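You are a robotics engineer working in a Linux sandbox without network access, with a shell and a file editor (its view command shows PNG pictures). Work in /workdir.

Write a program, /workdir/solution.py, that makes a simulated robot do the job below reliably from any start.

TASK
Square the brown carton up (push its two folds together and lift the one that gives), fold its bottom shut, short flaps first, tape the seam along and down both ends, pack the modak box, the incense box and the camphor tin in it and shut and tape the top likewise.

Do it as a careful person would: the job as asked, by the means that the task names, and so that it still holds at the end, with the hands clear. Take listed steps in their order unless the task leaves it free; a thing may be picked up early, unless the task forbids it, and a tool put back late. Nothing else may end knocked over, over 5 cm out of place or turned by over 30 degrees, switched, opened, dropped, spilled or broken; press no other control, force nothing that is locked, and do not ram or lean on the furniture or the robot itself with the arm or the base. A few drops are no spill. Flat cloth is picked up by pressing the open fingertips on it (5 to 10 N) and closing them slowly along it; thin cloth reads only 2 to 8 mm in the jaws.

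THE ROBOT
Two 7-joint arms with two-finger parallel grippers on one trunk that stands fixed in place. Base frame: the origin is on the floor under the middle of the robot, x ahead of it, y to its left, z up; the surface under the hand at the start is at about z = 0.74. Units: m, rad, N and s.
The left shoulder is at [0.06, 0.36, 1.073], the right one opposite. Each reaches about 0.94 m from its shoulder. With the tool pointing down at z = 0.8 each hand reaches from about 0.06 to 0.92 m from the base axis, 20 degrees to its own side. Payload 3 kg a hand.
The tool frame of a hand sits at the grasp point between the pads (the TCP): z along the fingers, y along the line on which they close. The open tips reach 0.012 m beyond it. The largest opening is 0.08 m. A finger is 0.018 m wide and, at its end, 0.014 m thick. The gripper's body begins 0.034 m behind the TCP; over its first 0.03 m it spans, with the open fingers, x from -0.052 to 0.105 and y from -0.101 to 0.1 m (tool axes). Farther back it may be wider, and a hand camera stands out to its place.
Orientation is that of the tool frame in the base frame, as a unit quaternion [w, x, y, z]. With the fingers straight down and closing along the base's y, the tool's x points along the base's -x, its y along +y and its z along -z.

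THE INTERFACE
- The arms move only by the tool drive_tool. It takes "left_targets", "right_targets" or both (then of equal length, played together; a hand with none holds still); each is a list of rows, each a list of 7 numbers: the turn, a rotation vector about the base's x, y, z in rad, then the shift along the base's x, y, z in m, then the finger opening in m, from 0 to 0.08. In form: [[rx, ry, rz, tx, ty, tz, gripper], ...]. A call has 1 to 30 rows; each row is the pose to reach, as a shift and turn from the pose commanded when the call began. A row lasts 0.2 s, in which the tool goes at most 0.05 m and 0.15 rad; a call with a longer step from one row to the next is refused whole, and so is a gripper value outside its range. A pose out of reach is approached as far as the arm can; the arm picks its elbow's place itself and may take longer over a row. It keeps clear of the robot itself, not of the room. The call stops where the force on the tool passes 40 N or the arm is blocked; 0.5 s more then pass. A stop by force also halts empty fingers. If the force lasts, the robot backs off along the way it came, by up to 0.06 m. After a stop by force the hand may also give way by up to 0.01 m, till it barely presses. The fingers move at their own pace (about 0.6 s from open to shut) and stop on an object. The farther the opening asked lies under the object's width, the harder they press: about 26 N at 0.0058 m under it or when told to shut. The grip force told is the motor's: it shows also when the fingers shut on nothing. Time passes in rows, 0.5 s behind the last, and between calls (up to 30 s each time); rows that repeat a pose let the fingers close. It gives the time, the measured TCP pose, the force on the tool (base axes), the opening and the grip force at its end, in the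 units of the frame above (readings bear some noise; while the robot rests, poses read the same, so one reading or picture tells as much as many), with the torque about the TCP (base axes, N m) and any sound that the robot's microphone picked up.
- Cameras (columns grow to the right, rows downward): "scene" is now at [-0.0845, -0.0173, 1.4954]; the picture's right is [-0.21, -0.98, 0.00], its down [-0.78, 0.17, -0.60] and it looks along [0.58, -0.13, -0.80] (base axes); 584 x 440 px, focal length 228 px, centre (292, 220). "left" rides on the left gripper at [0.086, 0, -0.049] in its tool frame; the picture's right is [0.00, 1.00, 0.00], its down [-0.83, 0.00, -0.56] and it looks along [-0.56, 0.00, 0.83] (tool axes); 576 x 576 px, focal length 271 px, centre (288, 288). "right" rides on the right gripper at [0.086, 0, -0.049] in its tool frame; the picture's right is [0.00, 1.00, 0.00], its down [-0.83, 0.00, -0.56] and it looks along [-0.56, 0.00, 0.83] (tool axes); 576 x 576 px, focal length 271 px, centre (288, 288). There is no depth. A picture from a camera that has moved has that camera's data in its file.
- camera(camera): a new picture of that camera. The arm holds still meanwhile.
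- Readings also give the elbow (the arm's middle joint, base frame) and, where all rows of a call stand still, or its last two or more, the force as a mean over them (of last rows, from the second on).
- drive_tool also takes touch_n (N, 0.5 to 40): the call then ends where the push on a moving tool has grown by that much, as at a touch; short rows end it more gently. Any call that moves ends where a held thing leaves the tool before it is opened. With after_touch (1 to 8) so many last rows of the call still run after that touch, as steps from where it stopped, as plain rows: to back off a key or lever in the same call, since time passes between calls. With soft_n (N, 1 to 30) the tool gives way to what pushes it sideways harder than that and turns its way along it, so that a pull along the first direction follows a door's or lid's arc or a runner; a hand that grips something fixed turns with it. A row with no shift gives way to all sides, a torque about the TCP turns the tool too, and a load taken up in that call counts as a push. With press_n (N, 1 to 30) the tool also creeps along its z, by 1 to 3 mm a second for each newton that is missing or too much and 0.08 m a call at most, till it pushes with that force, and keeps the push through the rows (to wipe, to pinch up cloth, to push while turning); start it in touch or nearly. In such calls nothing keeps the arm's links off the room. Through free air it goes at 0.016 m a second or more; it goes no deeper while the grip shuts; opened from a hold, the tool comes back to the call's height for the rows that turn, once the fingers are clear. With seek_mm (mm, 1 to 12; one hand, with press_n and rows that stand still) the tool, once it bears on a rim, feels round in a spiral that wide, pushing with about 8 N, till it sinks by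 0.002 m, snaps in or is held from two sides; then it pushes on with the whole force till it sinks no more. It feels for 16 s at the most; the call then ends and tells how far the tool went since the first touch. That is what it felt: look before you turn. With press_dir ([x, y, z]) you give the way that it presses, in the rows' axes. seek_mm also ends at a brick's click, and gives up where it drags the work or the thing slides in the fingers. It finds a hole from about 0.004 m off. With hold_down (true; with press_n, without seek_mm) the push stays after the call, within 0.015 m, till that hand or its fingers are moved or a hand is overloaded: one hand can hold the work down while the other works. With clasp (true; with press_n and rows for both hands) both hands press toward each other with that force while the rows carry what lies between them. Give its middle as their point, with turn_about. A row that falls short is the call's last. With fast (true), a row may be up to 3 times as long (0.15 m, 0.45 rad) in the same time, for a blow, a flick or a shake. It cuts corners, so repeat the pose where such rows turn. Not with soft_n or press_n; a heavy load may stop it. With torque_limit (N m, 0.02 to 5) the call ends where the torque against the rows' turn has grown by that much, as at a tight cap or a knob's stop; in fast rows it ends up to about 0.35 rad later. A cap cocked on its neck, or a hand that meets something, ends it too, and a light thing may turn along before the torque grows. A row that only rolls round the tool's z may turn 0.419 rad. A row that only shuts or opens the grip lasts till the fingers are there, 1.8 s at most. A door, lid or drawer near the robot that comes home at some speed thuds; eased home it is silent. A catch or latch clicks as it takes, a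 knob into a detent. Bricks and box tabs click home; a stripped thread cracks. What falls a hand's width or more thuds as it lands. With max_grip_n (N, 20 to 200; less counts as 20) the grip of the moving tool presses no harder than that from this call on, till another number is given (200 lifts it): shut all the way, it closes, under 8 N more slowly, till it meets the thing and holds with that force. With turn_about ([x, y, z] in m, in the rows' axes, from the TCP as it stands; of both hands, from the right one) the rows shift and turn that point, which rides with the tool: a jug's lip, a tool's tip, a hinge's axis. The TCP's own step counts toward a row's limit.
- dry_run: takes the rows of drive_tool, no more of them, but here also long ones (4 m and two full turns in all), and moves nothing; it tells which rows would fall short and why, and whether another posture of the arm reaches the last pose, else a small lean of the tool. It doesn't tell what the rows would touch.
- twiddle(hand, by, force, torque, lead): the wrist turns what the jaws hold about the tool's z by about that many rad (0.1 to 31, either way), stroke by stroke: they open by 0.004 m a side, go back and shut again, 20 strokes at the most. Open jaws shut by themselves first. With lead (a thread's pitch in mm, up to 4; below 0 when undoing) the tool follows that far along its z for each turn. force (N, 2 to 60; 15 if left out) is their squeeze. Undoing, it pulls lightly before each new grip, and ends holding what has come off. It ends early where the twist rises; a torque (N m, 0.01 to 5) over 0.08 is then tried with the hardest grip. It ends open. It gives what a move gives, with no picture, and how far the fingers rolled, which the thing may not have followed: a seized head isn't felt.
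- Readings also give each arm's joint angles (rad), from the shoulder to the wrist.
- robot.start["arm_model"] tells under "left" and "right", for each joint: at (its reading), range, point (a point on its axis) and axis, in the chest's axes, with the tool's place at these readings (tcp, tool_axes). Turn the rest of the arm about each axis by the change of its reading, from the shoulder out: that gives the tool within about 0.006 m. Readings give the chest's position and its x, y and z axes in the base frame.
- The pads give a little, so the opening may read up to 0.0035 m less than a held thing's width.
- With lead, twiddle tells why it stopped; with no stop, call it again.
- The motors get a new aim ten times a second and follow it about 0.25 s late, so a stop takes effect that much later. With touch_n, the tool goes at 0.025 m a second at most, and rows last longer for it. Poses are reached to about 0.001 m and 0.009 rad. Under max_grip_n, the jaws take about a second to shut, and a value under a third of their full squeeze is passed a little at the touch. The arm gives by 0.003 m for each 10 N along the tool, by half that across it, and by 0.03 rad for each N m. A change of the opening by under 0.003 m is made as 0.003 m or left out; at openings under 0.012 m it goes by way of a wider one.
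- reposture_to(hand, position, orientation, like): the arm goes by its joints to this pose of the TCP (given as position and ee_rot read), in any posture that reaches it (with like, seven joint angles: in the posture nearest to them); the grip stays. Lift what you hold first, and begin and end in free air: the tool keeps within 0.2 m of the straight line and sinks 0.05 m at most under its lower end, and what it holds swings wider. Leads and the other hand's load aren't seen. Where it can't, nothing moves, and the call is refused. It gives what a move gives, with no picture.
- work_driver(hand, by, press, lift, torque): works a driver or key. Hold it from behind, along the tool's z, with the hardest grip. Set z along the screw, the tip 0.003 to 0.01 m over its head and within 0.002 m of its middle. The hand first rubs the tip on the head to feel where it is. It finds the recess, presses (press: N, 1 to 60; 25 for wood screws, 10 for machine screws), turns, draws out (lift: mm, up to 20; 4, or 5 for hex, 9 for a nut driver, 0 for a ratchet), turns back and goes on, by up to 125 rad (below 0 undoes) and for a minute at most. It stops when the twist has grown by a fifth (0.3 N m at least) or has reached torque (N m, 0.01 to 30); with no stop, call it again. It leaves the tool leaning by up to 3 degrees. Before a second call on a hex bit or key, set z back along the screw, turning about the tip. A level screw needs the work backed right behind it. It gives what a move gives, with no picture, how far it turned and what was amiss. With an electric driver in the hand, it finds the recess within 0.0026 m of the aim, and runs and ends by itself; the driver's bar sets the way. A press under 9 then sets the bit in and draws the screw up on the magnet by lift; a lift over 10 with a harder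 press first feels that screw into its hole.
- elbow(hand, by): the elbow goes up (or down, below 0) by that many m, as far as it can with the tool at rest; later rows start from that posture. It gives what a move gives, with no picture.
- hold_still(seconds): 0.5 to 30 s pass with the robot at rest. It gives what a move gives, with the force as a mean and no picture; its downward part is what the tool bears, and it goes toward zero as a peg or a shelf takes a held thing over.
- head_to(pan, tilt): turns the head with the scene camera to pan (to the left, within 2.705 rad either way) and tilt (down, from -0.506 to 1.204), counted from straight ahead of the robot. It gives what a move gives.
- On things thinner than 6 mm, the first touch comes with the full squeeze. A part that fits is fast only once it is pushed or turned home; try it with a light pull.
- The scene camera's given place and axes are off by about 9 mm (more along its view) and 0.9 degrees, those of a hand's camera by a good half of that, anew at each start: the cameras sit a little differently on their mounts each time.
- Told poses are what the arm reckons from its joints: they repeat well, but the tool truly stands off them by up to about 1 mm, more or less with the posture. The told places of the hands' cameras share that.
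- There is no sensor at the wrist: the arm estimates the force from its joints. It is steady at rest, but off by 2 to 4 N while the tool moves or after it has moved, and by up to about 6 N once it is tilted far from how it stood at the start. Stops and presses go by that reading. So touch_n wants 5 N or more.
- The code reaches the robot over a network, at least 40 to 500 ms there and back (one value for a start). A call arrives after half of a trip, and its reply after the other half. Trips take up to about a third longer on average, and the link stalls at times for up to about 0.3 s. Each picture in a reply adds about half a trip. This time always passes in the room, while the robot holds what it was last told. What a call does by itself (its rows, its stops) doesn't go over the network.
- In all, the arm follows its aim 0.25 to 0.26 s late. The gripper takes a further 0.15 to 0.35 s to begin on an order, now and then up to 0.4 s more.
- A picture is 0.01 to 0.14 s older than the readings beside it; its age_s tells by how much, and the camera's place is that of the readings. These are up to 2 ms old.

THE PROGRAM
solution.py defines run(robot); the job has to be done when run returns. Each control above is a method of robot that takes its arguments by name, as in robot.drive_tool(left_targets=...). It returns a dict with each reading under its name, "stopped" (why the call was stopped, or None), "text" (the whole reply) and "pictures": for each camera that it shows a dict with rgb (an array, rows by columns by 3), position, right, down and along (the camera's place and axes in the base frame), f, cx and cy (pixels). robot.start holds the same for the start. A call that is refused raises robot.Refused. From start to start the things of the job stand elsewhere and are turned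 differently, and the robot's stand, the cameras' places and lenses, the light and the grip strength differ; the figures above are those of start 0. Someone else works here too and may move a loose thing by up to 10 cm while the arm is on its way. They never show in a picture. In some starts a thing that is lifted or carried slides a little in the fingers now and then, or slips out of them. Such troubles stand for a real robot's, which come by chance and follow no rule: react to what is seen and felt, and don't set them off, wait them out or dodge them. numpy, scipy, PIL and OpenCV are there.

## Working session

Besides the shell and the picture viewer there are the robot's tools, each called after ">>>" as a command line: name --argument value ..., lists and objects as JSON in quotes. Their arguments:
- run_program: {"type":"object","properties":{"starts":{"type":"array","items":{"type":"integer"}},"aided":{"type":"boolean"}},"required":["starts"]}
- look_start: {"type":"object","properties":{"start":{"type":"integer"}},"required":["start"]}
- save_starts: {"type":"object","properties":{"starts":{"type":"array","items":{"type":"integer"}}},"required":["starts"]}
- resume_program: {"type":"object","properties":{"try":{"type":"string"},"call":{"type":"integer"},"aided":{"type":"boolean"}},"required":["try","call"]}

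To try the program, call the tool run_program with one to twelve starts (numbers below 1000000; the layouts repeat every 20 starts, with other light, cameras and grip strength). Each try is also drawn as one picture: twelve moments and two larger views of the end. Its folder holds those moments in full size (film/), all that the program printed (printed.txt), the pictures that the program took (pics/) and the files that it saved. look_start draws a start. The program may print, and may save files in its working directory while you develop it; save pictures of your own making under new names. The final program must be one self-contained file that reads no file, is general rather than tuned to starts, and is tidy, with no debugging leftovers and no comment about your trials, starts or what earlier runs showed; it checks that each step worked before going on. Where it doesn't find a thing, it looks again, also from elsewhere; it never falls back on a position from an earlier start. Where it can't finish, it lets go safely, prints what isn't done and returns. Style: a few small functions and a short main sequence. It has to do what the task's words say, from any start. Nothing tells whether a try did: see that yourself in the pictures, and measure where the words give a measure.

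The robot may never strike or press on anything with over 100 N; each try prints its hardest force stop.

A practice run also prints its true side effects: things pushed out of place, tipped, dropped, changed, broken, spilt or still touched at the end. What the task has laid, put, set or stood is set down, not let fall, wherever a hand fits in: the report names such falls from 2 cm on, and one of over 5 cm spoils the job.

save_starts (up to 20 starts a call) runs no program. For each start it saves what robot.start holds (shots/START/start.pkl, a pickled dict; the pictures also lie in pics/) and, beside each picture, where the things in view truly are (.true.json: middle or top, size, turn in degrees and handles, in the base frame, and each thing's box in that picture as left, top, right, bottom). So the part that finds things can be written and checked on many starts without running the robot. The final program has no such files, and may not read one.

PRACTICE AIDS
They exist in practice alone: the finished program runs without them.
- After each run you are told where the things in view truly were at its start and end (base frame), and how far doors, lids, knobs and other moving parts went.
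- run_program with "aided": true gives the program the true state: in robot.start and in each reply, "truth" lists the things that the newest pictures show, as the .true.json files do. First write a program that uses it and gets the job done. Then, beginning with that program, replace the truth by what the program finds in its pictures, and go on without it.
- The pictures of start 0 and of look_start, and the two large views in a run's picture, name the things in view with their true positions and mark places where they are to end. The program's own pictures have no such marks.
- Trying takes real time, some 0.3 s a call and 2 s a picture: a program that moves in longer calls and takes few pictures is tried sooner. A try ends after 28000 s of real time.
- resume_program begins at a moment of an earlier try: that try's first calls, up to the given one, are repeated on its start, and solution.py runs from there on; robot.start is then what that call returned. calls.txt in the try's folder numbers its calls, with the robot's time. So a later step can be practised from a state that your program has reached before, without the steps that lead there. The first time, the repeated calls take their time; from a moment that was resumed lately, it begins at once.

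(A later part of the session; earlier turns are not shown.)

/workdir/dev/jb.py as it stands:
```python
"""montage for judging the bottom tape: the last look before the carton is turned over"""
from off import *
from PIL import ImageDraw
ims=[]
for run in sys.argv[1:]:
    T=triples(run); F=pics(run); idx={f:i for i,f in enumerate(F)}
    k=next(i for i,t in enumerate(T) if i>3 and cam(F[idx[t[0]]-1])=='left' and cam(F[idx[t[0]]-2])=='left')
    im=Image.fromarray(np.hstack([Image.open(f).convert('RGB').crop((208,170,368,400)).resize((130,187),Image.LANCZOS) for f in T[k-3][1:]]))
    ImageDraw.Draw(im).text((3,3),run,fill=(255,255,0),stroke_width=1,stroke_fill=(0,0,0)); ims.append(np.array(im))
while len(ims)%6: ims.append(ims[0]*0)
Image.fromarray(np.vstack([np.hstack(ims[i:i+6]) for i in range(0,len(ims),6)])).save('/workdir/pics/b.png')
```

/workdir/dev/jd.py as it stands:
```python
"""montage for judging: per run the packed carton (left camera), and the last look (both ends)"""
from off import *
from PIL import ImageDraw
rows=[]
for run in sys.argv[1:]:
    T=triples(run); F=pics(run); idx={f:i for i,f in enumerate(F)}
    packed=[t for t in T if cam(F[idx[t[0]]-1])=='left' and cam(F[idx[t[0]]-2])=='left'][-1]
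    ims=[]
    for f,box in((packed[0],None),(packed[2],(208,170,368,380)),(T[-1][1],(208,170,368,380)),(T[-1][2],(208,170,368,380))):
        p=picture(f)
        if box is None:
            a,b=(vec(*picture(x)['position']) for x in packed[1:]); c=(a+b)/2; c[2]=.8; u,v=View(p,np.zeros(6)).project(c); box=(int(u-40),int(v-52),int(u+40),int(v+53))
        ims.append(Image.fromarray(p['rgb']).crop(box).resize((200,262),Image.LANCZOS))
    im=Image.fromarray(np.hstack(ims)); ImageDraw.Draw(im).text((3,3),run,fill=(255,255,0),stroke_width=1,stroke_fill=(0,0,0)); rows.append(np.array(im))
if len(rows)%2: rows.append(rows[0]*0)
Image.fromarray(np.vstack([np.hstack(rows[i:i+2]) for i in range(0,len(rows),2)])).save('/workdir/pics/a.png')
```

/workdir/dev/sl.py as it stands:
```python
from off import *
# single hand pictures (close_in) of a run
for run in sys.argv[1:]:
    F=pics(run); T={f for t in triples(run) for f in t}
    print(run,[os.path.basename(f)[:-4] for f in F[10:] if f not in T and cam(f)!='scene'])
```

>>> run_program --starts '[132,133,134,135,136,137,138,139,140,141,142,143]'

```text
start 132: the program ran to its end; ended at 897 s after 447 calls; force stops 0; side effects: none; picture: runs/094_start132/film.png
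truly, at the start (base frame, m): brown carton middle [0.562, -0.044, 0.742], turned -96.0 degrees; modak box middle [0.482, 0.168, 0.76], turned -89.0 degrees; brown carton inside top [0.52, -0.04, 0.813], turned -96.0 degrees; incense box middle [0.558, 0.148, 0.755], turned -79.0 degrees; camphor tin middle [0.688, 0.172, 0.757], turned -123.0 degrees; brown carton back top flap middle [0.631, -0.192, 0.751], turned to 0.0 degrees (shut 90.0, open 0.0); brown carton back wall middle [0.548, -0.183, 0.751], turned to 178.0 degrees (shut 90.0, open 0.0); brown carton back bottom flap middle [0.465, -0.175, 0.751], turned to 0.0 degrees (shut 90.0, open 0.0); brown carton front top flap middle [0.646, -0.052, 0.742], turned to 0.0 degrees (shut 90.0, open 0.0); carton leaflet middle [0.858, -0.105, 0.873], turned -100.0 degrees; red tape gun middle [0.556, -0.453, 0.769], turned 19.0 degrees; brown carton left top flap middle [0.645, -0.022, 0.748], turned to 0.0 degrees (shut 90.0, open 0.0); brown carton left wall middle [0.565, -0.014, 0.748], turned to 2.0 degrees (shut 90.0, open 0.0); brown carton front bottom flap middle [0.479, -0.035, 0.742], turned to 0.0 degrees (shut 90.0, open 0.0); brown carton left bottom flap middle [0.486, -0.006, 0.748], turned to 0.0 degrees (shut 90.0, open 0.0)
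truly, at the end (base frame, m): brown carton middle [0.524, -0.208, 0.79], turned -124.0 degrees; red tape gun middle [0.556, -0.453, 0.769], turned 19.0 degrees; brown carton right top flap middle [0.427, -0.223, 0.834], turned to 89.9 degrees (shut 90.0, open 0.0); brown carton right wall middle [0.408, -0.253, 0.79], turned to 89.4 degrees (shut 90.0, open 0.0); brown carton left top flap middle [0.502, -0.114, 0.834], turned to 89.9 degrees (shut 90.0, open 0.0); brown carton front top flap middle [0.495, -0.188, 0.838], turned to 90.2 degrees (shut 90.0, open 0.0); brown carton left wall middle [0.521, -0.084, 0.79], turned to 89.4 degrees (shut 90.0, open 0.0); brown carton back top flap middle [0.434, -0.149, 0.838], turned to 90.2 degrees (shut 90.0, open 0.0); brown carton back wall middle [0.405, -0.129, 0.79], turned to 90.6 degrees (shut 90.0, open 0.0)
truly, parts that move: brown carton back top flap turns from 90 (shut) to 0 (open) degrees: 0 at the start, -95.5 to 90.3 on the way, 90.2 at the end; brown carton back wall turns from 90 (shut) to 0 (open) degrees: 178 at the start, 45 to 178 on the way, 90.6 at the end; brown carton back bottom flap turns from 90 (shut) to 0 (open) degrees: 0 at the start, -8.8 to 90.3 on the way, 90 at the end; brown carton front top flap turns from 90 (shut) to 0 (open) degrees: 0 at the start, -97.3 to 90.3 on the way, 90.2 at the end; brown carton left top flap turns from 90 (shut) to 0 (open) degrees: 0 at the start, -1.5 to 105.1 on the way, 89.9 at the end; brown carton left wall turns from 90 (shut) to 0 (open) degrees: 2 at the start, 2 to 135 on the way, 89.4 at the end; brown carton front bottom flap turns from 90 (shut) to 0 (open) degrees: 0 at the start, 0 to 90.3 on the way, 90 at the end; brown carton left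 bottom flap turns from 90 (shut) to 0 (open) degrees: 0 at the start, -7.5 to 105.9 on the way, 89.7 at the end
The carton is packed and taped.

start 133: the program ran to its end; ended at 795 s after 473 calls; force stops 0; side effects: none; picture: runs/094_start133/film.png
truly, at the start (base frame, m): brown carton middle [0.388, -0.099, 0.742], turned -99.0 degrees; modak box middle [0.308, 0.122, 0.76], turned -85.0 degrees; brown carton inside top [0.346, -0.093, 0.813], turned -99.0 degrees; incense box middle [0.406, 0.157, 0.755], turned -125.0 degrees; camphor tin middle [0.519, 0.19, 0.757], turned -81.0 degrees; carton leaflet middle [0.717, -0.148, 0.873], turned -89.0 degrees; brown carton front top flap middle [0.471, -0.111, 0.742], turned to 0.0 degrees (shut 90.0, open 0.0); brown carton left top flap middle [0.472, -0.081, 0.748], turned to 0.0 degrees (shut 90.0, open 0.0); brown carton back top flap middle [0.45, -0.25, 0.751], turned to 0.0 degrees (shut 90.0, open 0.0); brown carton left wall middle [0.393, -0.069, 0.748], turned to 2.0 degrees (shut 90.0, open 0.0); brown carton back wall middle [0.367, -0.237, 0.751], turned to 178.0 degrees (shut 90.0, open 0.0); brown carton left bottom flap middle [0.313, -0.057, 0.748], turned to 0.0 degrees (shut 90.0, open 0.0); brown carton front bottom flap middle [0.305, -0.087, 0.742], turned to 0.0 degrees (shut 90.0, open 0.0); brown carton back bottom flap middle [0.284, -0.225, 0.751], turned to 0.0 degrees (shut 90.0, open 0.0); red tape gun middle [0.434, -0.441, 0.769], turned 15.0 degrees
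truly, at the end (base frame, m): brown carton middle [0.44, -0.209, 0.79], turned -124.0 degrees; red tape gun middle [0.436, -0.442, 0.769], turned 15.0 degrees; brown carton right top flap middle [0.34, -0.226, 0.834], turned to 89.9 degrees (shut 90.0, open 0.0); brown carton left top flap middle [0.416, -0.117, 0.834], turned to 89.9 degrees (shut 90.0, open 0.0); brown carton right wall middle [0.322, -0.256, 0.79], turned to 87.4 degrees (shut 90.0, open 0.0); brown carton left wall middle [0.435, -0.087, 0.79], turned to 87.4 degrees (shut 90.0, open 0.0); brown carton front top flap middle [0.41, -0.189, 0.838], turned to 90.2 degrees (shut 90.0, open 0.0); brown carton back top flap middle [0.347, -0.154, 0.838], turned to 90.2 degrees (shut 90.0, open 0.0)
truly, parts that move: brown carton front top flap turns from 90 (shut) to 0 (open) degrees: 0 at the start, -98.3 to 90.3 on the way, 90.2 at the end; brown carton left top flap turns from 90 (shut) to 0 (open) degrees: 0 at the start, -0.6 to 104.8 on the way, 89.9 at the end; brown carton back top flap turns from 90 (shut) to 0 (open) degrees: 0 at the start, -95.3 to 90.3 on the way, 90.2 at the end; brown carton left wall turns from 90 (shut) to 0 (open) degrees: 2 at the start, 2 to 135 on the way, 87.4 at the end; brown carton back wall turns from 90 (shut) to 0 (open) degrees: 178 at the start, 45 to 178 on the way, 92.6 at the end; brown carton left bottom flap turns from 90 (shut) to 0 (open) degrees: 0 at the start, -6.5 to 104.5 on the way, 89.7 at the end; brown carton front bottom flap turns from 90 (shut) to 0 (open) degrees: 0 at the start, -1.7 to 90.3 on the way, 90 at the end; brown carton back bottom flap turns from 90 (shut) to 0 (open) degrees: 0 at the start, -7.5 to 90.3 on the way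, 90 at the end
Mishap: the modak box is not in the hand
The carton is packed and taped.

start 134: the program ran to its end; ended at 779 s after 448 calls; force stops 0; side effects: none; picture: runs/094_start134/film.png
truly, at the start (base frame, m): brown carton middle [0.381, -0.066, 0.742], turned -70.0 degrees; modak box middle [0.304, 0.124, 0.76], turned -84.0 degrees; brown carton inside top [0.341, -0.081, 0.813], turned -70.0 degrees; incense box middle [0.424, 0.174, 0.755], turned -103.0 degrees; camphor tin middle [0.51, 0.179, 0.757], turned -79.0 degrees; brown carton back top flap middle [0.507, -0.17, 0.751], turned to 0.0 degrees (shut 90.0, open 0.0); brown carton back wall middle [0.428, -0.198, 0.751], turned to 178.0 degrees (shut 90.0, open 0.0); brown carton back bottom flap middle [0.349, -0.227, 0.751], turned to 0.0 degrees (shut 90.0, open 0.0); red tape gun middle [0.425, -0.444, 0.769], turned 17.0 degrees; carton leaflet middle [0.739, -0.135, 0.873], turned -94.0 degrees; brown carton front top flap middle [0.46, -0.038, 0.742], turned to 0.0 degrees (shut 90.0, open 0.0); brown carton left top flap middle [0.446, -0.011, 0.748], turned to 0.0 degrees (shut 90.0, open 0.0); brown carton left wall middle [0.371, -0.038, 0.748], turned to 2.0 degrees (shut 90.0, open 0.0); brown carton front bottom flap middle [0.302, -0.095, 0.742], turned to 0.0 degrees (shut 90.0, open 0.0); brown carton left bottom flap middle [0.295, -0.065, 0.748], turned to 0.0 degrees (shut 90.0, open 0.0)
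truly, at the end (base frame, m): brown carton middle [0.444, -0.206, 0.79], turned -124.0 degrees; red tape gun middle [0.424, -0.443, 0.769], turned 17.0 degrees; brown carton right top flap middle [0.345, -0.223, 0.834], turned to 89.9 degrees (shut 90.0, open 0.0); brown carton left top flap middle [0.421, -0.115, 0.834], turned to 89.9 degrees (shut 90.0, open 0.0); brown carton right wall middle [0.327, -0.254, 0.79], turned to 87.4 degrees (shut 90.0, open 0.0); brown carton left wall middle [0.439, -0.084, 0.79], turned to 87.4 degrees (shut 90.0, open 0.0); brown carton front top flap middle [0.415, -0.186, 0.838], turned to 90.2 degrees (shut 90.0, open 0.0); brown carton back top flap middle [0.351, -0.152, 0.838], turned to 90.2 degrees (shut 90.0, open 0.0)
truly, parts that move: brown carton back top flap turns from 90 (shut) to 0 (open) degrees: 0 at the start, -96.6 to 90.3 on the way, 90.2 at the end; brown carton back wall turns from 90 (shut) to 0 (open) degrees: 178 at the start, 45 to 178 on the way, 92.6 at the end; brown carton back bottom flap turns from 90 (shut) to 0 (open) degrees: 0 at the start, -10.5 to 90.3 on the way, 90 at the end; brown carton front top flap turns from 90 (shut) to 0 (open) degrees: 0 at the start, -99.1 to 90.3 on the way, 90.2 at the end; brown carton left top flap turns from 90 (shut) to 0 (open) degrees: 0 at the start, -1.3 to 107.3 on the way, 89.9 at the end; brown carton left wall turns from 90 (shut) to 0 (open) degrees: 2 at the start, 2 to 135 on the way, 87.4 at the end; brown carton front bottom flap turns from 90 (shut) to 0 (open) degrees: 0 at the start, -2.1 to 90.3 on the way, 90 at the end; brown carton left bottom flap turns from 90 (shut) to 0 (open) degrees: 0 at the start, -9 to 108.9 on the way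, 89.7 at the end
The carton is packed and taped.

start 135: the program ran to its end; ended at 907 s after 463 calls; force stops 0; side effects: none; picture: runs/094_start135/film.png
truly, at the start (base frame, m): brown carton middle [0.459, -0.13, 0.742], turned -90.0 degrees; modak box middle [0.37, 0.11, 0.76], turned -90.0 degrees; brown carton inside top [0.417, -0.13, 0.813], turned -90.0 degrees; incense box middle [0.47, 0.11, 0.755], turned -90.0 degrees; camphor tin middle [0.57, 0.11, 0.757], turned -90.0 degrees; brown carton back wall middle [0.459, -0.27, 0.751], turned to 178.0 degrees (shut 90.0, open 0.0); brown carton back top flap middle [0.543, -0.27, 0.751], turned to 0.0 degrees (shut 90.0, open 0.0); brown carton front top flap middle [0.543, -0.13, 0.742], turned to 0.0 degrees (shut 90.0, open 0.0); brown carton left wall middle [0.459, -0.1, 0.748], turned to 2.0 degrees (shut 90.0, open 0.0); brown carton left top flap middle [0.539, -0.1, 0.748], turned to 0.0 degrees (shut 90.0, open 0.0); brown carton back bottom flap middle [0.376, -0.27, 0.751], turned to 0.0 degrees (shut 90.0, open 0.0); brown carton front bottom flap middle [0.376, -0.13, 0.742], turned to 0.0 degrees (shut 90.0, open 0.0); brown carton left bottom flap middle [0.38, -0.1, 0.748], turned to 0.0 degrees (shut 90.0, open 0.0); carton leaflet middle [0.76, -0.18, 0.873], turned -90.0 degrees; red tape gun middle [0.47, -0.5, 0.769], turned 10.0 degrees
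truly, at the end (base frame, m): brown carton middle [0.442, -0.209, 0.79], turned -123.0 degrees; red tape gun middle [0.474, -0.499, 0.769], turned 10.0 degrees; brown carton right top flap middle [0.343, -0.226, 0.834], turned to 89.9 degrees (shut 90.0, open 0.0); brown carton left top flap middle [0.417, -0.117, 0.834], turned to 89.9 degrees (shut 90.0, open 0.0); brown carton right wall middle [0.324, -0.257, 0.79], turned to 87.5 degrees (shut 90.0, open 0.0); brown carton left wall middle [0.436, -0.086, 0.79], turned to 87.5 degrees (shut 90.0, open 0.0); brown carton front top flap middle [0.412, -0.189, 0.838], turned to 90.2 degrees (shut 90.0, open 0.0); brown carton back top flap middle [0.348, -0.154, 0.838], turned to 90.2 degrees (shut 90.0, open 0.0)
truly, parts that move: brown carton back wall turns from 90 (shut) to 0 (open) degrees: 178 at the start, 45 to 178 on the way, 92.5 at the end; brown carton back top flap turns from 90 (shut) to 0 (open) degrees: 0 at the start, -95.9 to 90.3 on the way, 90.2 at the end; brown carton front top flap turns from 90 (shut) to 0 (open) degrees: 0 at the start, -98.1 to 90.3 on the way, 90.2 at the end; brown carton left wall turns from 90 (shut) to 0 (open) degrees: 2 at the start, 2 to 135 on the way, 87.5 at the end; brown carton left top flap turns from 90 (shut) to 0 (open) degrees: 0 at the start, -0.7 to 108.2 on the way, 89.9 at the end; brown carton back bottom flap turns from 90 (shut) to 0 (open) degrees: 0 at the start, -8 to 90.3 on the way, 90 at the end; brown carton front bottom flap turns from 90 (shut) to 0 (open) degrees: 0 at the start, -1.5 to 90.3 on the way, 90 at the end; brown carton left bottom flap turns from 90 (shut) to 0 (open) degrees: 0 at the start, -7.5 to 107.1 on the way,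 89.7 at the end
The carton is packed and taped.

start 136: the program ran to its end; ended at 909 s after 456 calls; force stops 0; side effects: none; picture: runs/094_start136/film.png
truly, at the start (base frame, m): brown carton middle [0.494, -0.102, 0.742], turned -102.0 degrees; modak box middle [0.334, 0.12, 0.76], turned -90.0 degrees; brown carton inside top [0.453, -0.093, 0.813], turned -102.0 degrees; incense box middle [0.507, 0.08, 0.755], turned -90.0 degrees; camphor tin middle [0.589, 0.097, 0.757], turned -51.0 degrees; brown carton back top flap middle [0.546, -0.256, 0.751], turned to 0.0 degrees (shut 90.0, open 0.0); brown carton back wall middle [0.464, -0.238, 0.751], turned to 178.0 degrees (shut 90.0, open 0.0); carton leaflet middle [0.774, -0.176, 0.873], turned -88.0 degrees; brown carton front top flap middle [0.576, -0.12, 0.742], turned to 0.0 degrees (shut 90.0, open 0.0); brown carton left top flap middle [0.579, -0.089, 0.748], turned to 0.0 degrees (shut 90.0, open 0.0); brown carton back bottom flap middle [0.382, -0.22, 0.751], turned to 0.0 degrees (shut 90.0, open 0.0); brown carton left wall middle [0.501, -0.072, 0.748], turned to 2.0 degrees (shut 90.0, open 0.0); red tape gun middle [0.481, -0.502, 0.769], turned 11.0 degrees; brown carton front bottom flap middle [0.413, -0.083, 0.742], turned to 0.0 degrees (shut 90.0, open 0.0); brown carton left bottom flap middle [0.423, -0.055, 0.748], turned to 0.0 degrees (shut 90.0, open 0.0)
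truly, at the end (base frame, m): brown carton middle [0.481, -0.214, 0.79], turned -124.0 degrees; red tape gun middle [0.484, -0.5, 0.769], turned 10.0 degrees; brown carton right top flap middle [0.384, -0.23, 0.834], turned to 89.9 degrees (shut 90.0, open 0.0); brown carton right wall middle [0.364, -0.26, 0.79], turned to 88.8 degrees (shut 90.0, open 0.0); brown carton left top flap middle [0.458, -0.121, 0.834], turned to 89.9 degrees (shut 90.0, open 0.0); brown carton front top flap middle [0.452, -0.194, 0.838], turned to 90.2 degrees (shut 90.0, open 0.0); brown carton left wall middle [0.477, -0.091, 0.79], turned to 88.8 degrees (shut 90.0, open 0.0); brown carton back top flap middle [0.39, -0.157, 0.838], turned to 90.2 degrees (shut 90.0, open 0.0); brown carton back wall middle [0.36, -0.137, 0.79], turned to 91.2 degrees (shut 90.0, open 0.0)
truly, parts that move: brown carton back top flap turns from 90 (shut) to 0 (open) degrees: 0 at the start, -94.8 to 90.3 on the way, 90.2 at the end; brown carton back wall turns from 90 (shut) to 0 (open) degrees: 178 at the start, 45 to 178 on the way, 91.2 at the end; brown carton front top flap turns from 90 (shut) to 0 (open) degrees: 0 at the start, -99.8 to 90.3 on the way, 90.2 at the end; brown carton left top flap turns from 90 (shut) to 0 (open) degrees: 0 at the start, -1.6 to 105.8 on the way, 89.9 at the end; brown carton back bottom flap turns from 90 (shut) to 0 (open) degrees: 0 at the start, -9.2 to 90.3 on the way, 90 at the end; brown carton left wall turns from 90 (shut) to 0 (open) degrees: 2 at the start, 2 to 135 on the way, 88.8 at the end; brown carton front bottom flap turns from 90 (shut) to 0 (open) degrees: 0 at the start, -1.6 to 90.3 on the way, 90 at the end; brown carton left bottom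 flap turns from 90 (shut) to 0 (open) degrees: 0 at the start, -8.4 to 105.4 on the way, 89.7 at the end
Mishap: stopped in row 16 (right hand): the held thing left the tool; the commanded pose is now the measured one
The carton is packed and taped.

start 137: the program ran to its end; ended at 843 s after 449 calls; force stops 0; side effects: none; picture: runs/094_start137/film.png
truly, at the start (base frame, m): brown carton middle [0.478, -0.068, 0.742], turned -98.0 degrees; modak box middle [0.425, 0.191, 0.76], turned -101.0 degrees; brown carton inside top [0.436, -0.063, 0.813], turned -98.0 degrees; incense box middle [0.547, 0.202, 0.755], turned -58.0 degrees; camphor tin middle [0.646, 0.209, 0.757], turned -92.0 degrees; brown carton back top flap middle [0.542, -0.218, 0.751], turned to 0.0 degrees (shut 90.0, open 0.0); brown carton back wall middle [0.459, -0.207, 0.751], turned to 178.0 degrees (shut 90.0, open 0.0); red tape gun middle [0.512, -0.413, 0.769], turned 18.0 degrees; brown carton front top flap middle [0.561, -0.08, 0.742], turned to 0.0 degrees (shut 90.0, open 0.0); brown carton left top flap middle [0.561, -0.049, 0.748], turned to 0.0 degrees (shut 90.0, open 0.0); brown carton back bottom flap middle [0.376, -0.195, 0.751], turned to 0.0 degrees (shut 90.0, open 0.0); carton leaflet middle [0.832, -0.071, 0.873], turned -101.0 degrees; brown carton left wall middle [0.482, -0.038, 0.748], turned to 2.0 degrees (shut 90.0, open 0.0); brown carton left bottom flap middle [0.403, -0.028, 0.748], turned to 0.0 degrees (shut 90.0, open 0.0); brown carton front bottom flap middle [0.395, -0.057, 0.742], turned to 0.0 degrees (shut 90.0, open 0.0)
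truly, at the end (base frame, m): brown carton middle [0.475, -0.206, 0.79], turned -123.0 degrees; red tape gun middle [0.513, -0.414, 0.769], turned 17.0 degrees; brown carton right top flap middle [0.377, -0.224, 0.834], turned to 89.8 degrees (shut 90.0, open 0.0); brown carton right wall middle [0.358, -0.255, 0.79], turned to 87.7 degrees (shut 90.0, open 0.0); brown carton left top flap middle [0.45, -0.114, 0.834], turned to 89.8 degrees (shut 90.0, open 0.0); brown carton left wall middle [0.468, -0.083, 0.79], turned to 87.7 degrees (shut 90.0, open 0.0); brown carton front top flap middle [0.445, -0.186, 0.838], turned to 90.2 degrees (shut 90.0, open 0.0); brown carton back top flap middle [0.381, -0.152, 0.838], turned to 90.2 degrees (shut 90.0, open 0.0); brown carton back wall middle [0.351, -0.133, 0.79], turned to 92.3 degrees (shut 90.0, open 0.0)
truly, parts that move: brown carton back top flap turns from 90 (shut) to 0 (open) degrees: 0 at the start, -96.5 to 90.3 on the way, 90.2 at the end; brown carton back wall turns from 90 (shut) to 0 (open) degrees: 178 at the start, 45 to 178 on the way, 92.3 at the end; brown carton front top flap turns from 90 (shut) to 0 (open) degrees: 0 at the start, -98.2 to 90.3 on the way, 90.2 at the end; brown carton left top flap turns from 90 (shut) to 0 (open) degrees: 0 at the start, -1.2 to 108.1 on the way, 89.8 at the end; brown carton back bottom flap turns from 90 (shut) to 0 (open) degrees: 0 at the start, -9 to 90.3 on the way, 90 at the end; brown carton left wall turns from 90 (shut) to 0 (open) degrees: 2 at the start, 2 to 135 on the way, 87.7 at the end; brown carton left bottom flap turns from 90 (shut) to 0 (open) degrees: 0 at the start, -6.9 to 108.9 on the way, 89.7 at the end; brown carton front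 bottom flap turns from 90 (shut) to 0 (open) degrees: 0 at the start, -1.3 to 90.3 on the way, 90 at the end
The carton is packed and taped.

start 138: the program ran to its end; ended at 770 s after 447 calls; force stops 0; side effects: none; picture: runs/094_start138/film.png
truly, at the start (base frame, m): brown carton middle [0.41, -0.18, 0.742], turned -90.0 degrees; modak box middle [0.32, 0.06, 0.76], turned -90.0 degrees; brown carton inside top [0.367, -0.18, 0.813], turned -90.0 degrees; incense box middle [0.42, 0.06, 0.755], turned -90.0 degrees; camphor tin middle [0.52, 0.06, 0.757], turned -90.0 degrees; red tape gun middle [0.42, -0.55, 0.769], turned 10.0 degrees; brown carton back top flap middle [0.493, -0.32, 0.751], turned to 0.0 degrees (shut 90.0, open 0.0); brown carton back wall middle [0.41, -0.32, 0.751], turned to 178.0 degrees (shut 90.0, open 0.0); brown carton left top flap middle [0.489, -0.15, 0.748], turned to 0.0 degrees (shut 90.0, open 0.0); brown carton left wall middle [0.41, -0.15, 0.748], turned to 2.0 degrees (shut 90.0, open 0.0); brown carton back bottom flap middle [0.326, -0.32, 0.751], turned to 0.0 degrees (shut 90.0, open 0.0); carton leaflet middle [0.71, -0.23, 0.873], turned -90.0 degrees; brown carton front top flap middle [0.493, -0.18, 0.742], turned to 0.0 degrees (shut 90.0, open 0.0); brown carton left bottom flap middle [0.33, -0.15, 0.748], turned to 0.0 degrees (shut 90.0, open 0.0); brown carton front bottom flap middle [0.326, -0.18, 0.742], turned to 0.0 degrees (shut 90.0, open 0.0)
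truly, at the end (base frame, m): brown carton middle [0.441, -0.238, 0.79], turned -124.0 degrees; red tape gun middle [0.421, -0.55, 0.769], turned 10.0 degrees; brown carton right top flap middle [0.343, -0.252, 0.834], turned to 89.9 degrees (shut 90.0, open 0.0); brown carton right wall middle [0.323, -0.282, 0.79], turned to 88.9 degrees (shut 90.0, open 0.0); brown carton front top flap middle [0.411, -0.217, 0.838], turned to 90.2 degrees (shut 90.0, open 0.0); brown carton left top flap middle [0.419, -0.144, 0.834], turned to 89.9 degrees (shut 90.0, open 0.0); brown carton back top flap middle [0.35, -0.179, 0.838], turned to 90.2 degrees (shut 90.0, open 0.0); brown carton left wall middle [0.438, -0.114, 0.79], turned to 88.9 degrees (shut 90.0, open 0.0)
truly, parts that move: brown carton back top flap turns from 90 (shut) to 0 (open) degrees: 0 at the start, -95.3 to 90.3 on the way, 90.2 at the end; brown carton back wall turns from 90 (shut) to 0 (open) degrees: 178 at the start, 45 to 178 on the way, 91.1 at the end; brown carton left top flap turns from 90 (shut) to 0 (open) degrees: 0 at the start, -1.7 to 105.3 on the way, 89.9 at the end; brown carton left wall turns from 90 (shut) to 0 (open) degrees: 2 at the start, 2 to 135 on the way, 88.9 at the end; brown carton back bottom flap turns from 90 (shut) to 0 (open) degrees: 0 at the start, -11.2 to 90.3 on the way, 90 at the end; brown carton front top flap turns from 90 (shut) to 0 (open) degrees: 0 at the start, -99.4 to 90.3 on the way, 90.2 at the end; brown carton left bottom flap turns from 90 (shut) to 0 (open) degrees: 0 at the start, -7.9 to 106.7 on the way, 89.7 at the end; brown carton front bottom flap turns from 90 (shut) to 0 (open) degrees: 0 at the start, 0 to 90.3 on the way,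 90 at the end
The carton is packed and taped.

start 139: the program ran to its end; ended at 805 s after 456 calls; force stops 0; side effects: none; picture: runs/094_start139/film.png
truly, at the start (base frame, m): brown carton middle [0.488, -0.058, 0.742], turned -96.0 degrees; modak box middle [0.346, 0.135, 0.76], turned -65.0 degrees; brown carton inside top [0.446, -0.053, 0.813], turned -96.0 degrees; incense box middle [0.444, 0.12, 0.755], turned -102.0 degrees; camphor tin middle [0.555, 0.199, 0.757], turned -92.0 degrees; brown carton back wall middle [0.472, -0.197, 0.751], turned to 178.0 degrees (shut 90.0, open 0.0); brown carton back top flap middle [0.556, -0.206, 0.751], turned to 0.0 degrees (shut 90.0, open 0.0); brown carton back bottom flap middle [0.389, -0.187, 0.751], turned to 0.0 degrees (shut 90.0, open 0.0); brown carton front top flap middle [0.571, -0.067, 0.742], turned to 0.0 degrees (shut 90.0, open 0.0); brown carton left wall middle [0.491, -0.028, 0.748], turned to 2.0 degrees (shut 90.0, open 0.0); brown carton left top flap middle [0.571, -0.037, 0.748], turned to 0.0 degrees (shut 90.0, open 0.0); brown carton front bottom flap middle [0.405, -0.048, 0.742], turned to 0.0 degrees (shut 90.0, open 0.0); brown carton left bottom flap middle [0.412, -0.019, 0.748], turned to 0.0 degrees (shut 90.0, open 0.0); carton leaflet middle [0.781, -0.148, 0.873], turned -83.0 degrees; red tape gun middle [0.454, -0.427, 0.769], turned 1.0 degrees
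truly, at the end (base frame, m): brown carton middle [0.478, -0.208, 0.79], turned -124.0 degrees; red tape gun middle [0.455, -0.427, 0.769], turned 1.0 degrees; brown carton right top flap middle [0.379, -0.225, 0.834], turned to 89.9 degrees (shut 90.0, open 0.0); brown carton right wall middle [0.36, -0.256, 0.79], turned to 87.4 degrees (shut 90.0, open 0.0); brown carton left top flap middle [0.455, -0.117, 0.834], turned to 89.9 degrees (shut 90.0, open 0.0); brown carton left wall middle [0.473, -0.086, 0.79], turned to 87.4 degrees (shut 90.0, open 0.0); brown carton front top flap middle [0.448, -0.188, 0.838], turned to 90.2 degrees (shut 90.0, open 0.0); brown carton back top flap middle [0.385, -0.153, 0.838], turned to 90.2 degrees (shut 90.0, open 0.0); brown carton back wall middle [0.355, -0.133, 0.79], turned to 92.6 degrees (shut 90.0, open 0.0)
truly, parts that move: brown carton back wall turns from 90 (shut) to 0 (open) degrees: 178 at the start, 45 to 178 on the way, 92.6 at the end; brown carton back top flap turns from 90 (shut) to 0 (open) degrees: 0 at the start, -94.7 to 90.3 on the way, 90.2 at the end; brown carton back bottom flap turns from 90 (shut) to 0 (open) degrees: 0 at the start, -10.8 to 90.3 on the way, 90 at the end; brown carton front top flap turns from 90 (shut) to 0 (open) degrees: 0 at the start, -98.3 to 90.3 on the way, 90.2 at the end; brown carton left wall turns from 90 (shut) to 0 (open) degrees: 2 at the start, 2 to 135 on the way, 87.4 at the end; brown carton left top flap turns from 90 (shut) to 0 (open) degrees: 0 at the start, -1.6 to 104.8 on the way, 89.9 at the end; brown carton front bottom flap turns from 90 (shut) to 0 (open) degrees: 0 at the start, -2 to 90.3 on the way, 90 at the end; brown carton left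 bottom flap turns from 90 (shut) to 0 (open) degrees: 0 at the start, -7.7 to 105.2 on the way, 89.7 at the end
The carton is packed and taped.

start 140: the program ran to its end; ended at 954 s after 447 calls; force stops 0; side effects: none; picture: runs/094_start140/film.png
truly, at the start (base frame, m): brown carton middle [0.503, -0.228, 0.742], turned -122.0 degrees; modak box middle [0.385, 0.013, 0.76], turned -107.0 degrees; brown carton inside top [0.468, -0.206, 0.813], turned -122.0 degrees; incense box middle [0.523, -0.026, 0.755], turned -90.0 degrees; camphor tin middle [0.592, -0.018, 0.757], turned -87.0 degrees; brown carton back wall middle [0.428, -0.346, 0.751], turned to 178.0 degrees (shut 90.0, open 0.0); brown carton back top flap middle [0.499, -0.391, 0.751], turned to 0.0 degrees (shut 90.0, open 0.0); brown carton back bottom flap middle [0.357, -0.301, 0.751], turned to 0.0 degrees (shut 90.0, open 0.0); brown carton left wall middle [0.519, -0.203, 0.748], turned to 2.0 degrees (shut 90.0, open 0.0); brown carton front top flap middle [0.574, -0.273, 0.742], turned to 0.0 degrees (shut 90.0, open 0.0); brown carton front bottom flap middle [0.432, -0.183, 0.742], turned to 0.0 degrees (shut 90.0, open 0.0); brown carton left top flap middle [0.587, -0.246, 0.748], turned to 0.0 degrees (shut 90.0, open 0.0); brown carton left bottom flap middle [0.452, -0.16, 0.748], turned to 0.0 degrees (shut 90.0, open 0.0); red tape gun middle [0.509, -0.581, 0.769], turned 19.0 degrees
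truly, at the end (base frame, m): brown carton middle [0.478, -0.243, 0.79], turned -124.0 degrees; red tape gun middle [0.509, -0.582, 0.769], turned 19.0 degrees; brown carton right top flap middle [0.38, -0.257, 0.834], turned to 89.9 degrees (shut 90.0, open 0.0); brown carton right wall middle [0.36, -0.287, 0.79], turned to 88.7 degrees (shut 90.0, open 0.0); brown carton front top flap middle [0.449, -0.223, 0.838], turned to 90.2 degrees (shut 90.0, open 0.0); brown carton back top flap middle [0.387, -0.184, 0.838], turned to 90.2 degrees (shut 90.0, open 0.0); brown carton left top flap middle [0.456, -0.149, 0.834], turned to 89.9 degrees (shut 90.0, open 0.0); brown carton left wall middle [0.476, -0.119, 0.79], turned to 88.7 degrees (shut 90.0, open 0.0)
truly, parts that move: brown carton back wall turns from 90 (shut) to 0 (open) degrees: 178 at the start, 45 to 178 on the way, 91.3 at the end; brown carton back top flap turns from 90 (shut) to 0 (open) degrees: 0 at the start, -93.6 to 90.3 on the way, 90.2 at the end; brown carton back bottom flap turns from 90 (shut) to 0 (open) degrees: 0 at the start, -12.5 to 90.3 on the way, 90 at the end; brown carton left wall turns from 90 (shut) to 0 (open) degrees: 2 at the start, 2 to 135 on the way, 88.7 at the end; brown carton front top flap turns from 90 (shut) to 0 (open) degrees: 0 at the start, -98.6 to 90.3 on the way, 90.2 at the end; brown carton front bottom flap turns from 90 (shut) to 0 (open) degrees: 0 at the start, 0 to 90.3 on the way, 90 at the end; brown carton left top flap turns from 90 (shut) to 0 (open) degrees: 0 at the start, -1.4 to 104.7 on the way, 89.9 at the end; brown carton left bottom flap turns from 90 (shut) to 0 (open) degrees: 0 at the start, -8.7 to 103.8 on the way, 89.7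 at the end
The carton is packed and taped.

start 141: the program ran to its end; ended at 1152 s after 656 calls; force stops 0; side effects: none; picture: runs/094_start141/film.png
truly, at the start (base frame, m): brown carton middle [0.468, -0.13, 0.742], turned -93.0 degrees; modak box middle [0.341, 0.147, 0.76], turned -87.0 degrees; brown carton inside top [0.426, -0.128, 0.813], turned -93.0 degrees; incense box middle [0.477, 0.135, 0.755], turned -76.0 degrees; camphor tin middle [0.56, 0.129, 0.757], turned -102.0 degrees; carton leaflet middle [0.788, -0.173, 0.873], turned -100.0 degrees; brown carton back top flap middle [0.545, -0.273, 0.751], turned to 0.0 degrees (shut 90.0, open 0.0); brown carton front top flap middle [0.551, -0.133, 0.742], turned to 0.0 degrees (shut 90.0, open 0.0); brown carton left top flap middle [0.549, -0.103, 0.748], turned to 0.0 degrees (shut 90.0, open 0.0); brown carton back wall middle [0.461, -0.269, 0.751], turned to 178.0 degrees (shut 90.0, open 0.0); brown carton left wall middle [0.469, -0.099, 0.748], turned to 2.0 degrees (shut 90.0, open 0.0); red tape gun middle [0.462, -0.479, 0.769], turned 7.0 degrees; brown carton back bottom flap middle [0.378, -0.266, 0.751], turned to 0.0 degrees (shut 90.0, open 0.0); brown carton left bottom flap middle [0.389, -0.096, 0.748], turned to 0.0 degrees (shut 90.0, open 0.0); brown carton front bottom flap middle [0.384, -0.126, 0.742], turned to 0.0 degrees (shut 90.0, open 0.0)
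truly, at the end (base frame, m): brown carton middle [0.456, -0.207, 0.79], turned -122.0 degrees; red tape gun middle [0.466, -0.479, 0.769], turned 7.0 degrees; brown carton right top flap middle [0.357, -0.227, 0.834], turned to 89.8 degrees (shut 90.0, open 0.0); brown carton right wall middle [0.34, -0.258, 0.79], turned to 87.5 degrees (shut 90.0, open 0.0); brown carton left top flap middle [0.429, -0.116, 0.834], turned to 89.8 degrees (shut 90.0, open 0.0); brown carton left wall middle [0.447, -0.085, 0.79], turned to 87.5 degrees (shut 90.0, open 0.0); brown carton front top flap middle [0.426, -0.188, 0.838], turned to 90.1 degrees (shut 90.0, open 0.0); brown carton back top flap middle [0.361, -0.155, 0.838], turned to 90.1 degrees (shut 90.0, open 0.0)
truly, parts that move: brown carton back top flap turns from 90 (shut) to 0 (open) degrees: 0 at the start, -98.8 to 90.3 on the way, 90.1 at the end; brown carton front top flap turns from 90 (shut) to 0 (open) degrees: 0 at the start, -95.5 to 90.3 on the way, 90.1 at the end; brown carton left top flap turns from 90 (shut) to 0 (open) degrees: 0 at the start, -0.9 to 102.8 on the way, 89.8 at the end; brown carton back wall turns from 90 (shut) to 0 (open) degrees: 178 at the start, 45 to 178 on the way, 92.5 at the end; brown carton left wall turns from 90 (shut) to 0 (open) degrees: 2 at the start, 2 to 135 on the way, 87.5 at the end; brown carton back bottom flap turns from 90 (shut) to 0 (open) degrees: 0 at the start, -8.9 to 90.3 on the way, 90 at the end; brown carton left bottom flap turns from 90 (shut) to 0 (open) degrees: 0 at the start, -7.7 to 108.7 on the way, 89.7 at the end; brown carton front bottom flap turns from 90 (shut) to 0 (open) degrees: 0 at the start, -1.8 to 90.3 on the way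, 90 at the end
The carton is packed and taped.

start 142: the program ran to its end; ended at 789 s after 451 calls; force stops 0; side effects: none; picture: runs/094_start142/film.png
truly, at the start (base frame, m): brown carton middle [0.473, -0.225, 0.742], turned -64.0 degrees; modak box middle [0.383, 0.043, 0.76], turned -106.0 degrees; brown carton inside top [0.435, -0.244, 0.813], turned -64.0 degrees; incense box middle [0.478, -0.013, 0.755], turned -105.0 degrees; camphor tin middle [0.559, -0.02, 0.757], turned -100.0 degrees; brown carton back bottom flap middle [0.458, -0.388, 0.751], turned to 0.0 degrees (shut 90.0, open 0.0); brown carton back wall middle [0.533, -0.351, 0.751], turned to 178.0 degrees (shut 90.0, open 0.0); brown carton front bottom flap middle [0.397, -0.262, 0.742], turned to 0.0 degrees (shut 90.0, open 0.0); red tape gun middle [0.457, -0.563, 0.769], turned 3.0 degrees; brown carton left bottom flap middle [0.387, -0.233, 0.748], turned to 0.0 degrees (shut 90.0, open 0.0); brown carton left wall middle [0.459, -0.198, 0.748], turned to 2.0 degrees (shut 90.0, open 0.0); brown carton back top flap middle [0.609, -0.315, 0.751], turned to 0.0 degrees (shut 90.0, open 0.0); brown carton front top flap middle [0.548, -0.189, 0.742], turned to 0.0 degrees (shut 90.0, open 0.0); brown carton left top flap middle [0.532, -0.164, 0.748], turned to 0.0 degrees (shut 90.0, open 0.0)
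truly, at the end (base frame, m): brown carton middle [0.48, -0.241, 0.79], turned -124.0 degrees; red tape gun middle [0.457, -0.563, 0.769], turned 4.0 degrees; brown carton right top flap middle [0.382, -0.256, 0.834], turned to 89.9 degrees (shut 90.0, open 0.0); brown carton right wall middle [0.362, -0.286, 0.79], turned to 88.4 degrees (shut 90.0, open 0.0); brown carton front top flap middle [0.451, -0.221, 0.838], turned to 90.2 degrees (shut 90.0, open 0.0); brown carton back top flap middle [0.389, -0.183, 0.838], turned to 90.2 degrees (shut 90.0, open 0.0); brown carton left top flap middle [0.458, -0.148, 0.834], turned to 89.9 degrees (shut 90.0, open 0.0); brown carton left wall middle [0.477, -0.118, 0.79], turned to 88.4 degrees (shut 90.0, open 0.0)
truly, parts that move: brown carton back bottom flap turns from 90 (shut) to 0 (open) degrees: 0 at the start, -11.7 to 90.3 on the way, 90 at the end; brown carton back wall turns from 90 (shut) to 0 (open) degrees: 178 at the start, 45 to 178 on the way, 91.6 at the end; brown carton front bottom flap turns from 90 (shut) to 0 (open) degrees: 0 at the start, -1.4 to 90.3 on the way, 90 at the end; brown carton left bottom flap turns from 90 (shut) to 0 (open) degrees: 0 at the start, -8.4 to 107.2 on the way, 89.7 at the end; brown carton left wall turns from 90 (shut) to 0 (open) degrees: 2 at the start, 2 to 135 on the way, 88.4 at the end; brown carton back top flap turns from 90 (shut) to 0 (open) degrees: 0 at the start, -94.9 to 90.3 on the way, 90.2 at the end; brown carton front top flap turns from 90 (shut) to 0 (open) degrees: 0 at the start, -98.2 to 90.3 on the way, 90.2 at the end; brown carton left top flap turns from 90 (shut) to 0 (open) degrees: 0 at the start, -1.7 to 104.7 on the way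, 89.9 at the end
The carton is packed and taped.

start 143: the program ran to its end; ended at 764 s after 446 calls; force stops 0; side effects: none; picture: runs/094_start143/film.png
truly, at the start (base frame, m): brown carton middle [0.462, -0.122, 0.742], turned -93.0 degrees; modak box middle [0.367, 0.141, 0.76], turned -98.0 degrees; brown carton inside top [0.419, -0.121, 0.813], turned -93.0 degrees; incense box middle [0.49, 0.101, 0.755], turned -65.0 degrees; camphor tin middle [0.582, 0.15, 0.757], turned -91.0 degrees; brown carton back top flap middle [0.539, -0.266, 0.751], turned to 0.0 degrees (shut 90.0, open 0.0); brown carton back wall middle [0.455, -0.262, 0.751], turned to 178.0 degrees (shut 90.0, open 0.0); carton leaflet middle [0.807, -0.172, 0.873], turned -91.0 degrees; red tape gun middle [0.484, -0.503, 0.769], turned 0.0 degrees; brown carton front top flap middle [0.545, -0.126, 0.742], turned to 0.0 degrees (shut 90.0, open 0.0); brown carton left top flap middle [0.543, -0.096, 0.748], turned to 0.0 degrees (shut 90.0, open 0.0); brown carton back bottom flap middle [0.372, -0.258, 0.751], turned to 0.0 degrees (shut 90.0, open 0.0); brown carton left wall middle [0.463, -0.092, 0.748], turned to 2.0 degrees (shut 90.0, open 0.0); brown carton front bottom flap middle [0.378, -0.119, 0.742], turned to 0.0 degrees (shut 90.0, open 0.0); brown carton left bottom flap middle [0.383, -0.089, 0.748], turned to 0.0 degrees (shut 90.0, open 0.0)
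truly, at the end (base frame, m): brown carton middle [0.449, -0.207, 0.79], turned -123.0 degrees; red tape gun middle [0.485, -0.503, 0.769], turned -1.0 degrees; brown carton right top flap middle [0.35, -0.225, 0.834], turned to 89.9 degrees (shut 90.0, open 0.0); brown carton left top flap middle [0.425, -0.115, 0.834], turned to 89.9 degrees (shut 90.0, open 0.0); brown carton right wall middle [0.332, -0.255, 0.79], turned to 87.5 degrees (shut 90.0, open 0.0); brown carton left wall middle [0.443, -0.084, 0.79], turned to 87.5 degrees (shut 90.0, open 0.0); brown carton front top flap middle [0.419, -0.187, 0.838], turned to 90.2 degrees (shut 90.0, open 0.0); brown carton back top flap middle [0.356, -0.153, 0.838], turned to 90.2 degrees (shut 90.0, open 0.0)
truly, parts that move: brown carton back top flap turns from 90 (shut) to 0 (open) degrees: 0 at the start, -96.2 to 90.3 on the way, 90.2 at the end; brown carton back wall turns from 90 (shut) to 0 (open) degrees: 178 at the start, 45 to 178 on the way, 92.5 at the end; brown carton front top flap turns from 90 (shut) to 0 (open) degrees: 0 at the start, -98.6 to 90.3 on the way, 90.2 at the end; brown carton left top flap turns from 90 (shut) to 0 (open) degrees: 0 at the start, -1.7 to 107 on the way, 89.9 at the end; brown carton back bottom flap turns from 90 (shut) to 0 (open) degrees: 0 at the start, -10.5 to 90.3 on the way, 90 at the end; brown carton left wall turns from 90 (shut) to 0 (open) degrees: 2 at the start, 2 to 135 on the way, 87.5 at the end; brown carton front bottom flap turns from 90 (shut) to 0 (open) degrees: 0 at the start, -1.3 to 90.3 on the way, 90 at the end; brown carton left bottom flap turns from 90 (shut) to 0 (open) degrees: 0 at the start, -7.8 to 107.8 on the way,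 89.7 at the end
The carton is packed and taped.
```

```bash
cd /workdir/dev; md5sum ../solution.py; cp ../solution.py sol_094.py.bak; R=$(cd ../runs; ls -d 094_*); python3 jd.py $R; python3 jb.py $R; python3 sl.py 094_start133 094_start135 094_start136; for r in 094_start133 094_start135 094_start136; do echo $r; awk 'NR>140{printf "%s", ($4=="drive_tool"?"d":$4=="camera"?"c":"R"); if($4=="camera"&&p!="camera")printf "(%d)",$1; p=$4}END{print ""}' ../runs/$r/calls.txt | sed -E 's/d{10,}/D/g'; done
```

```text
6591308ea403c4a9aaf2905d7d68c098  ../solution.py
094_start133 ['181_right', '183_right', '298_left', '300_left', '301_left', '320_left', '322_left', '323_left', '347_left', '349_left', '350_left', '374_left', '376_left', '450_right', '452_right']
094_start135 ['180_right', '182_right', '306_left', '308_left', '309_left', '333_left', '335_left', '336_left', '360_left', '362_left', '437_right', '439_right']
094_start136 ['181_right', '183_right', '295_left', '297_left', '298_left', '322_left', '324_left', '325_left', '349_left', '351_left', '425_right', '427_right']
094_start133
ddRRdc(146)ccdRRc(152)dc(154)dc(156)ddddRdRDRddddddRRdc(209)ccdddddddddRRdc(224)ccDRRdc(243)ccddddddRRdc(255)ccdRRc(261)dc(263)dc(265)cdddddddRRdc(277)ccdRRc(283)dc(285)dc(287)cDRRdc(303)ccdRRc(309)dc(311)dc(313)cDRRdc(329)ccdRRc(335)dc(337)dc(339)DRRdc(354)ccddddddRRdc(366)ccDRRdc(389)ccddddddddRRdc(403)ccdRRc(409)dc(411)dc(413)ddddRdRDRddddddRRdc(467)ccdRRc(473)
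094_start135
dRRdc(145)ccdRRc(151)dc(153)dc(155)ddddRdRDRddddddRRdc(217)ccddddddddRRdc(231)ccDRRdc(250)ccddddddRRdc(262)ccdRRc(268)dc(270)dc(272)cDRRdc(288)ccdRRc(294)dc(296)dc(298)cDRRdc(314)ccdRRc(320)dc(322)dc(324)DRRdc(339)ccddddddRRdc(351)ccDRRdc(375)ccddddddddRRdc(389)ccdRRc(395)dc(397)dc(399)ddddRdRDRddddddRRdc(457)ccdRRc(463)
094_start136
ddRRdc(146)ccdRRc(152)dc(154)dc(156)ddddRdRDRdddRRdc(206)ccdddddddddRRdc(221)ccDRRdc(240)ccddddddRRdc(252)ccdRRc(258)dc(260)dc(262)cDRRdc(278)ccdRRc(284)dc(286)dc(288)cDRRdc(304)ccdRRc(310)dc(312)dc(314)DRRdc(329)ccddddddRRdc(341)ccDRRdc(364)ccddddddddRRdc(378)ccdRRc(384)dc(386)dc(388)ddddRdRDRddddddRRdc(450)ccdRRc(456)
```

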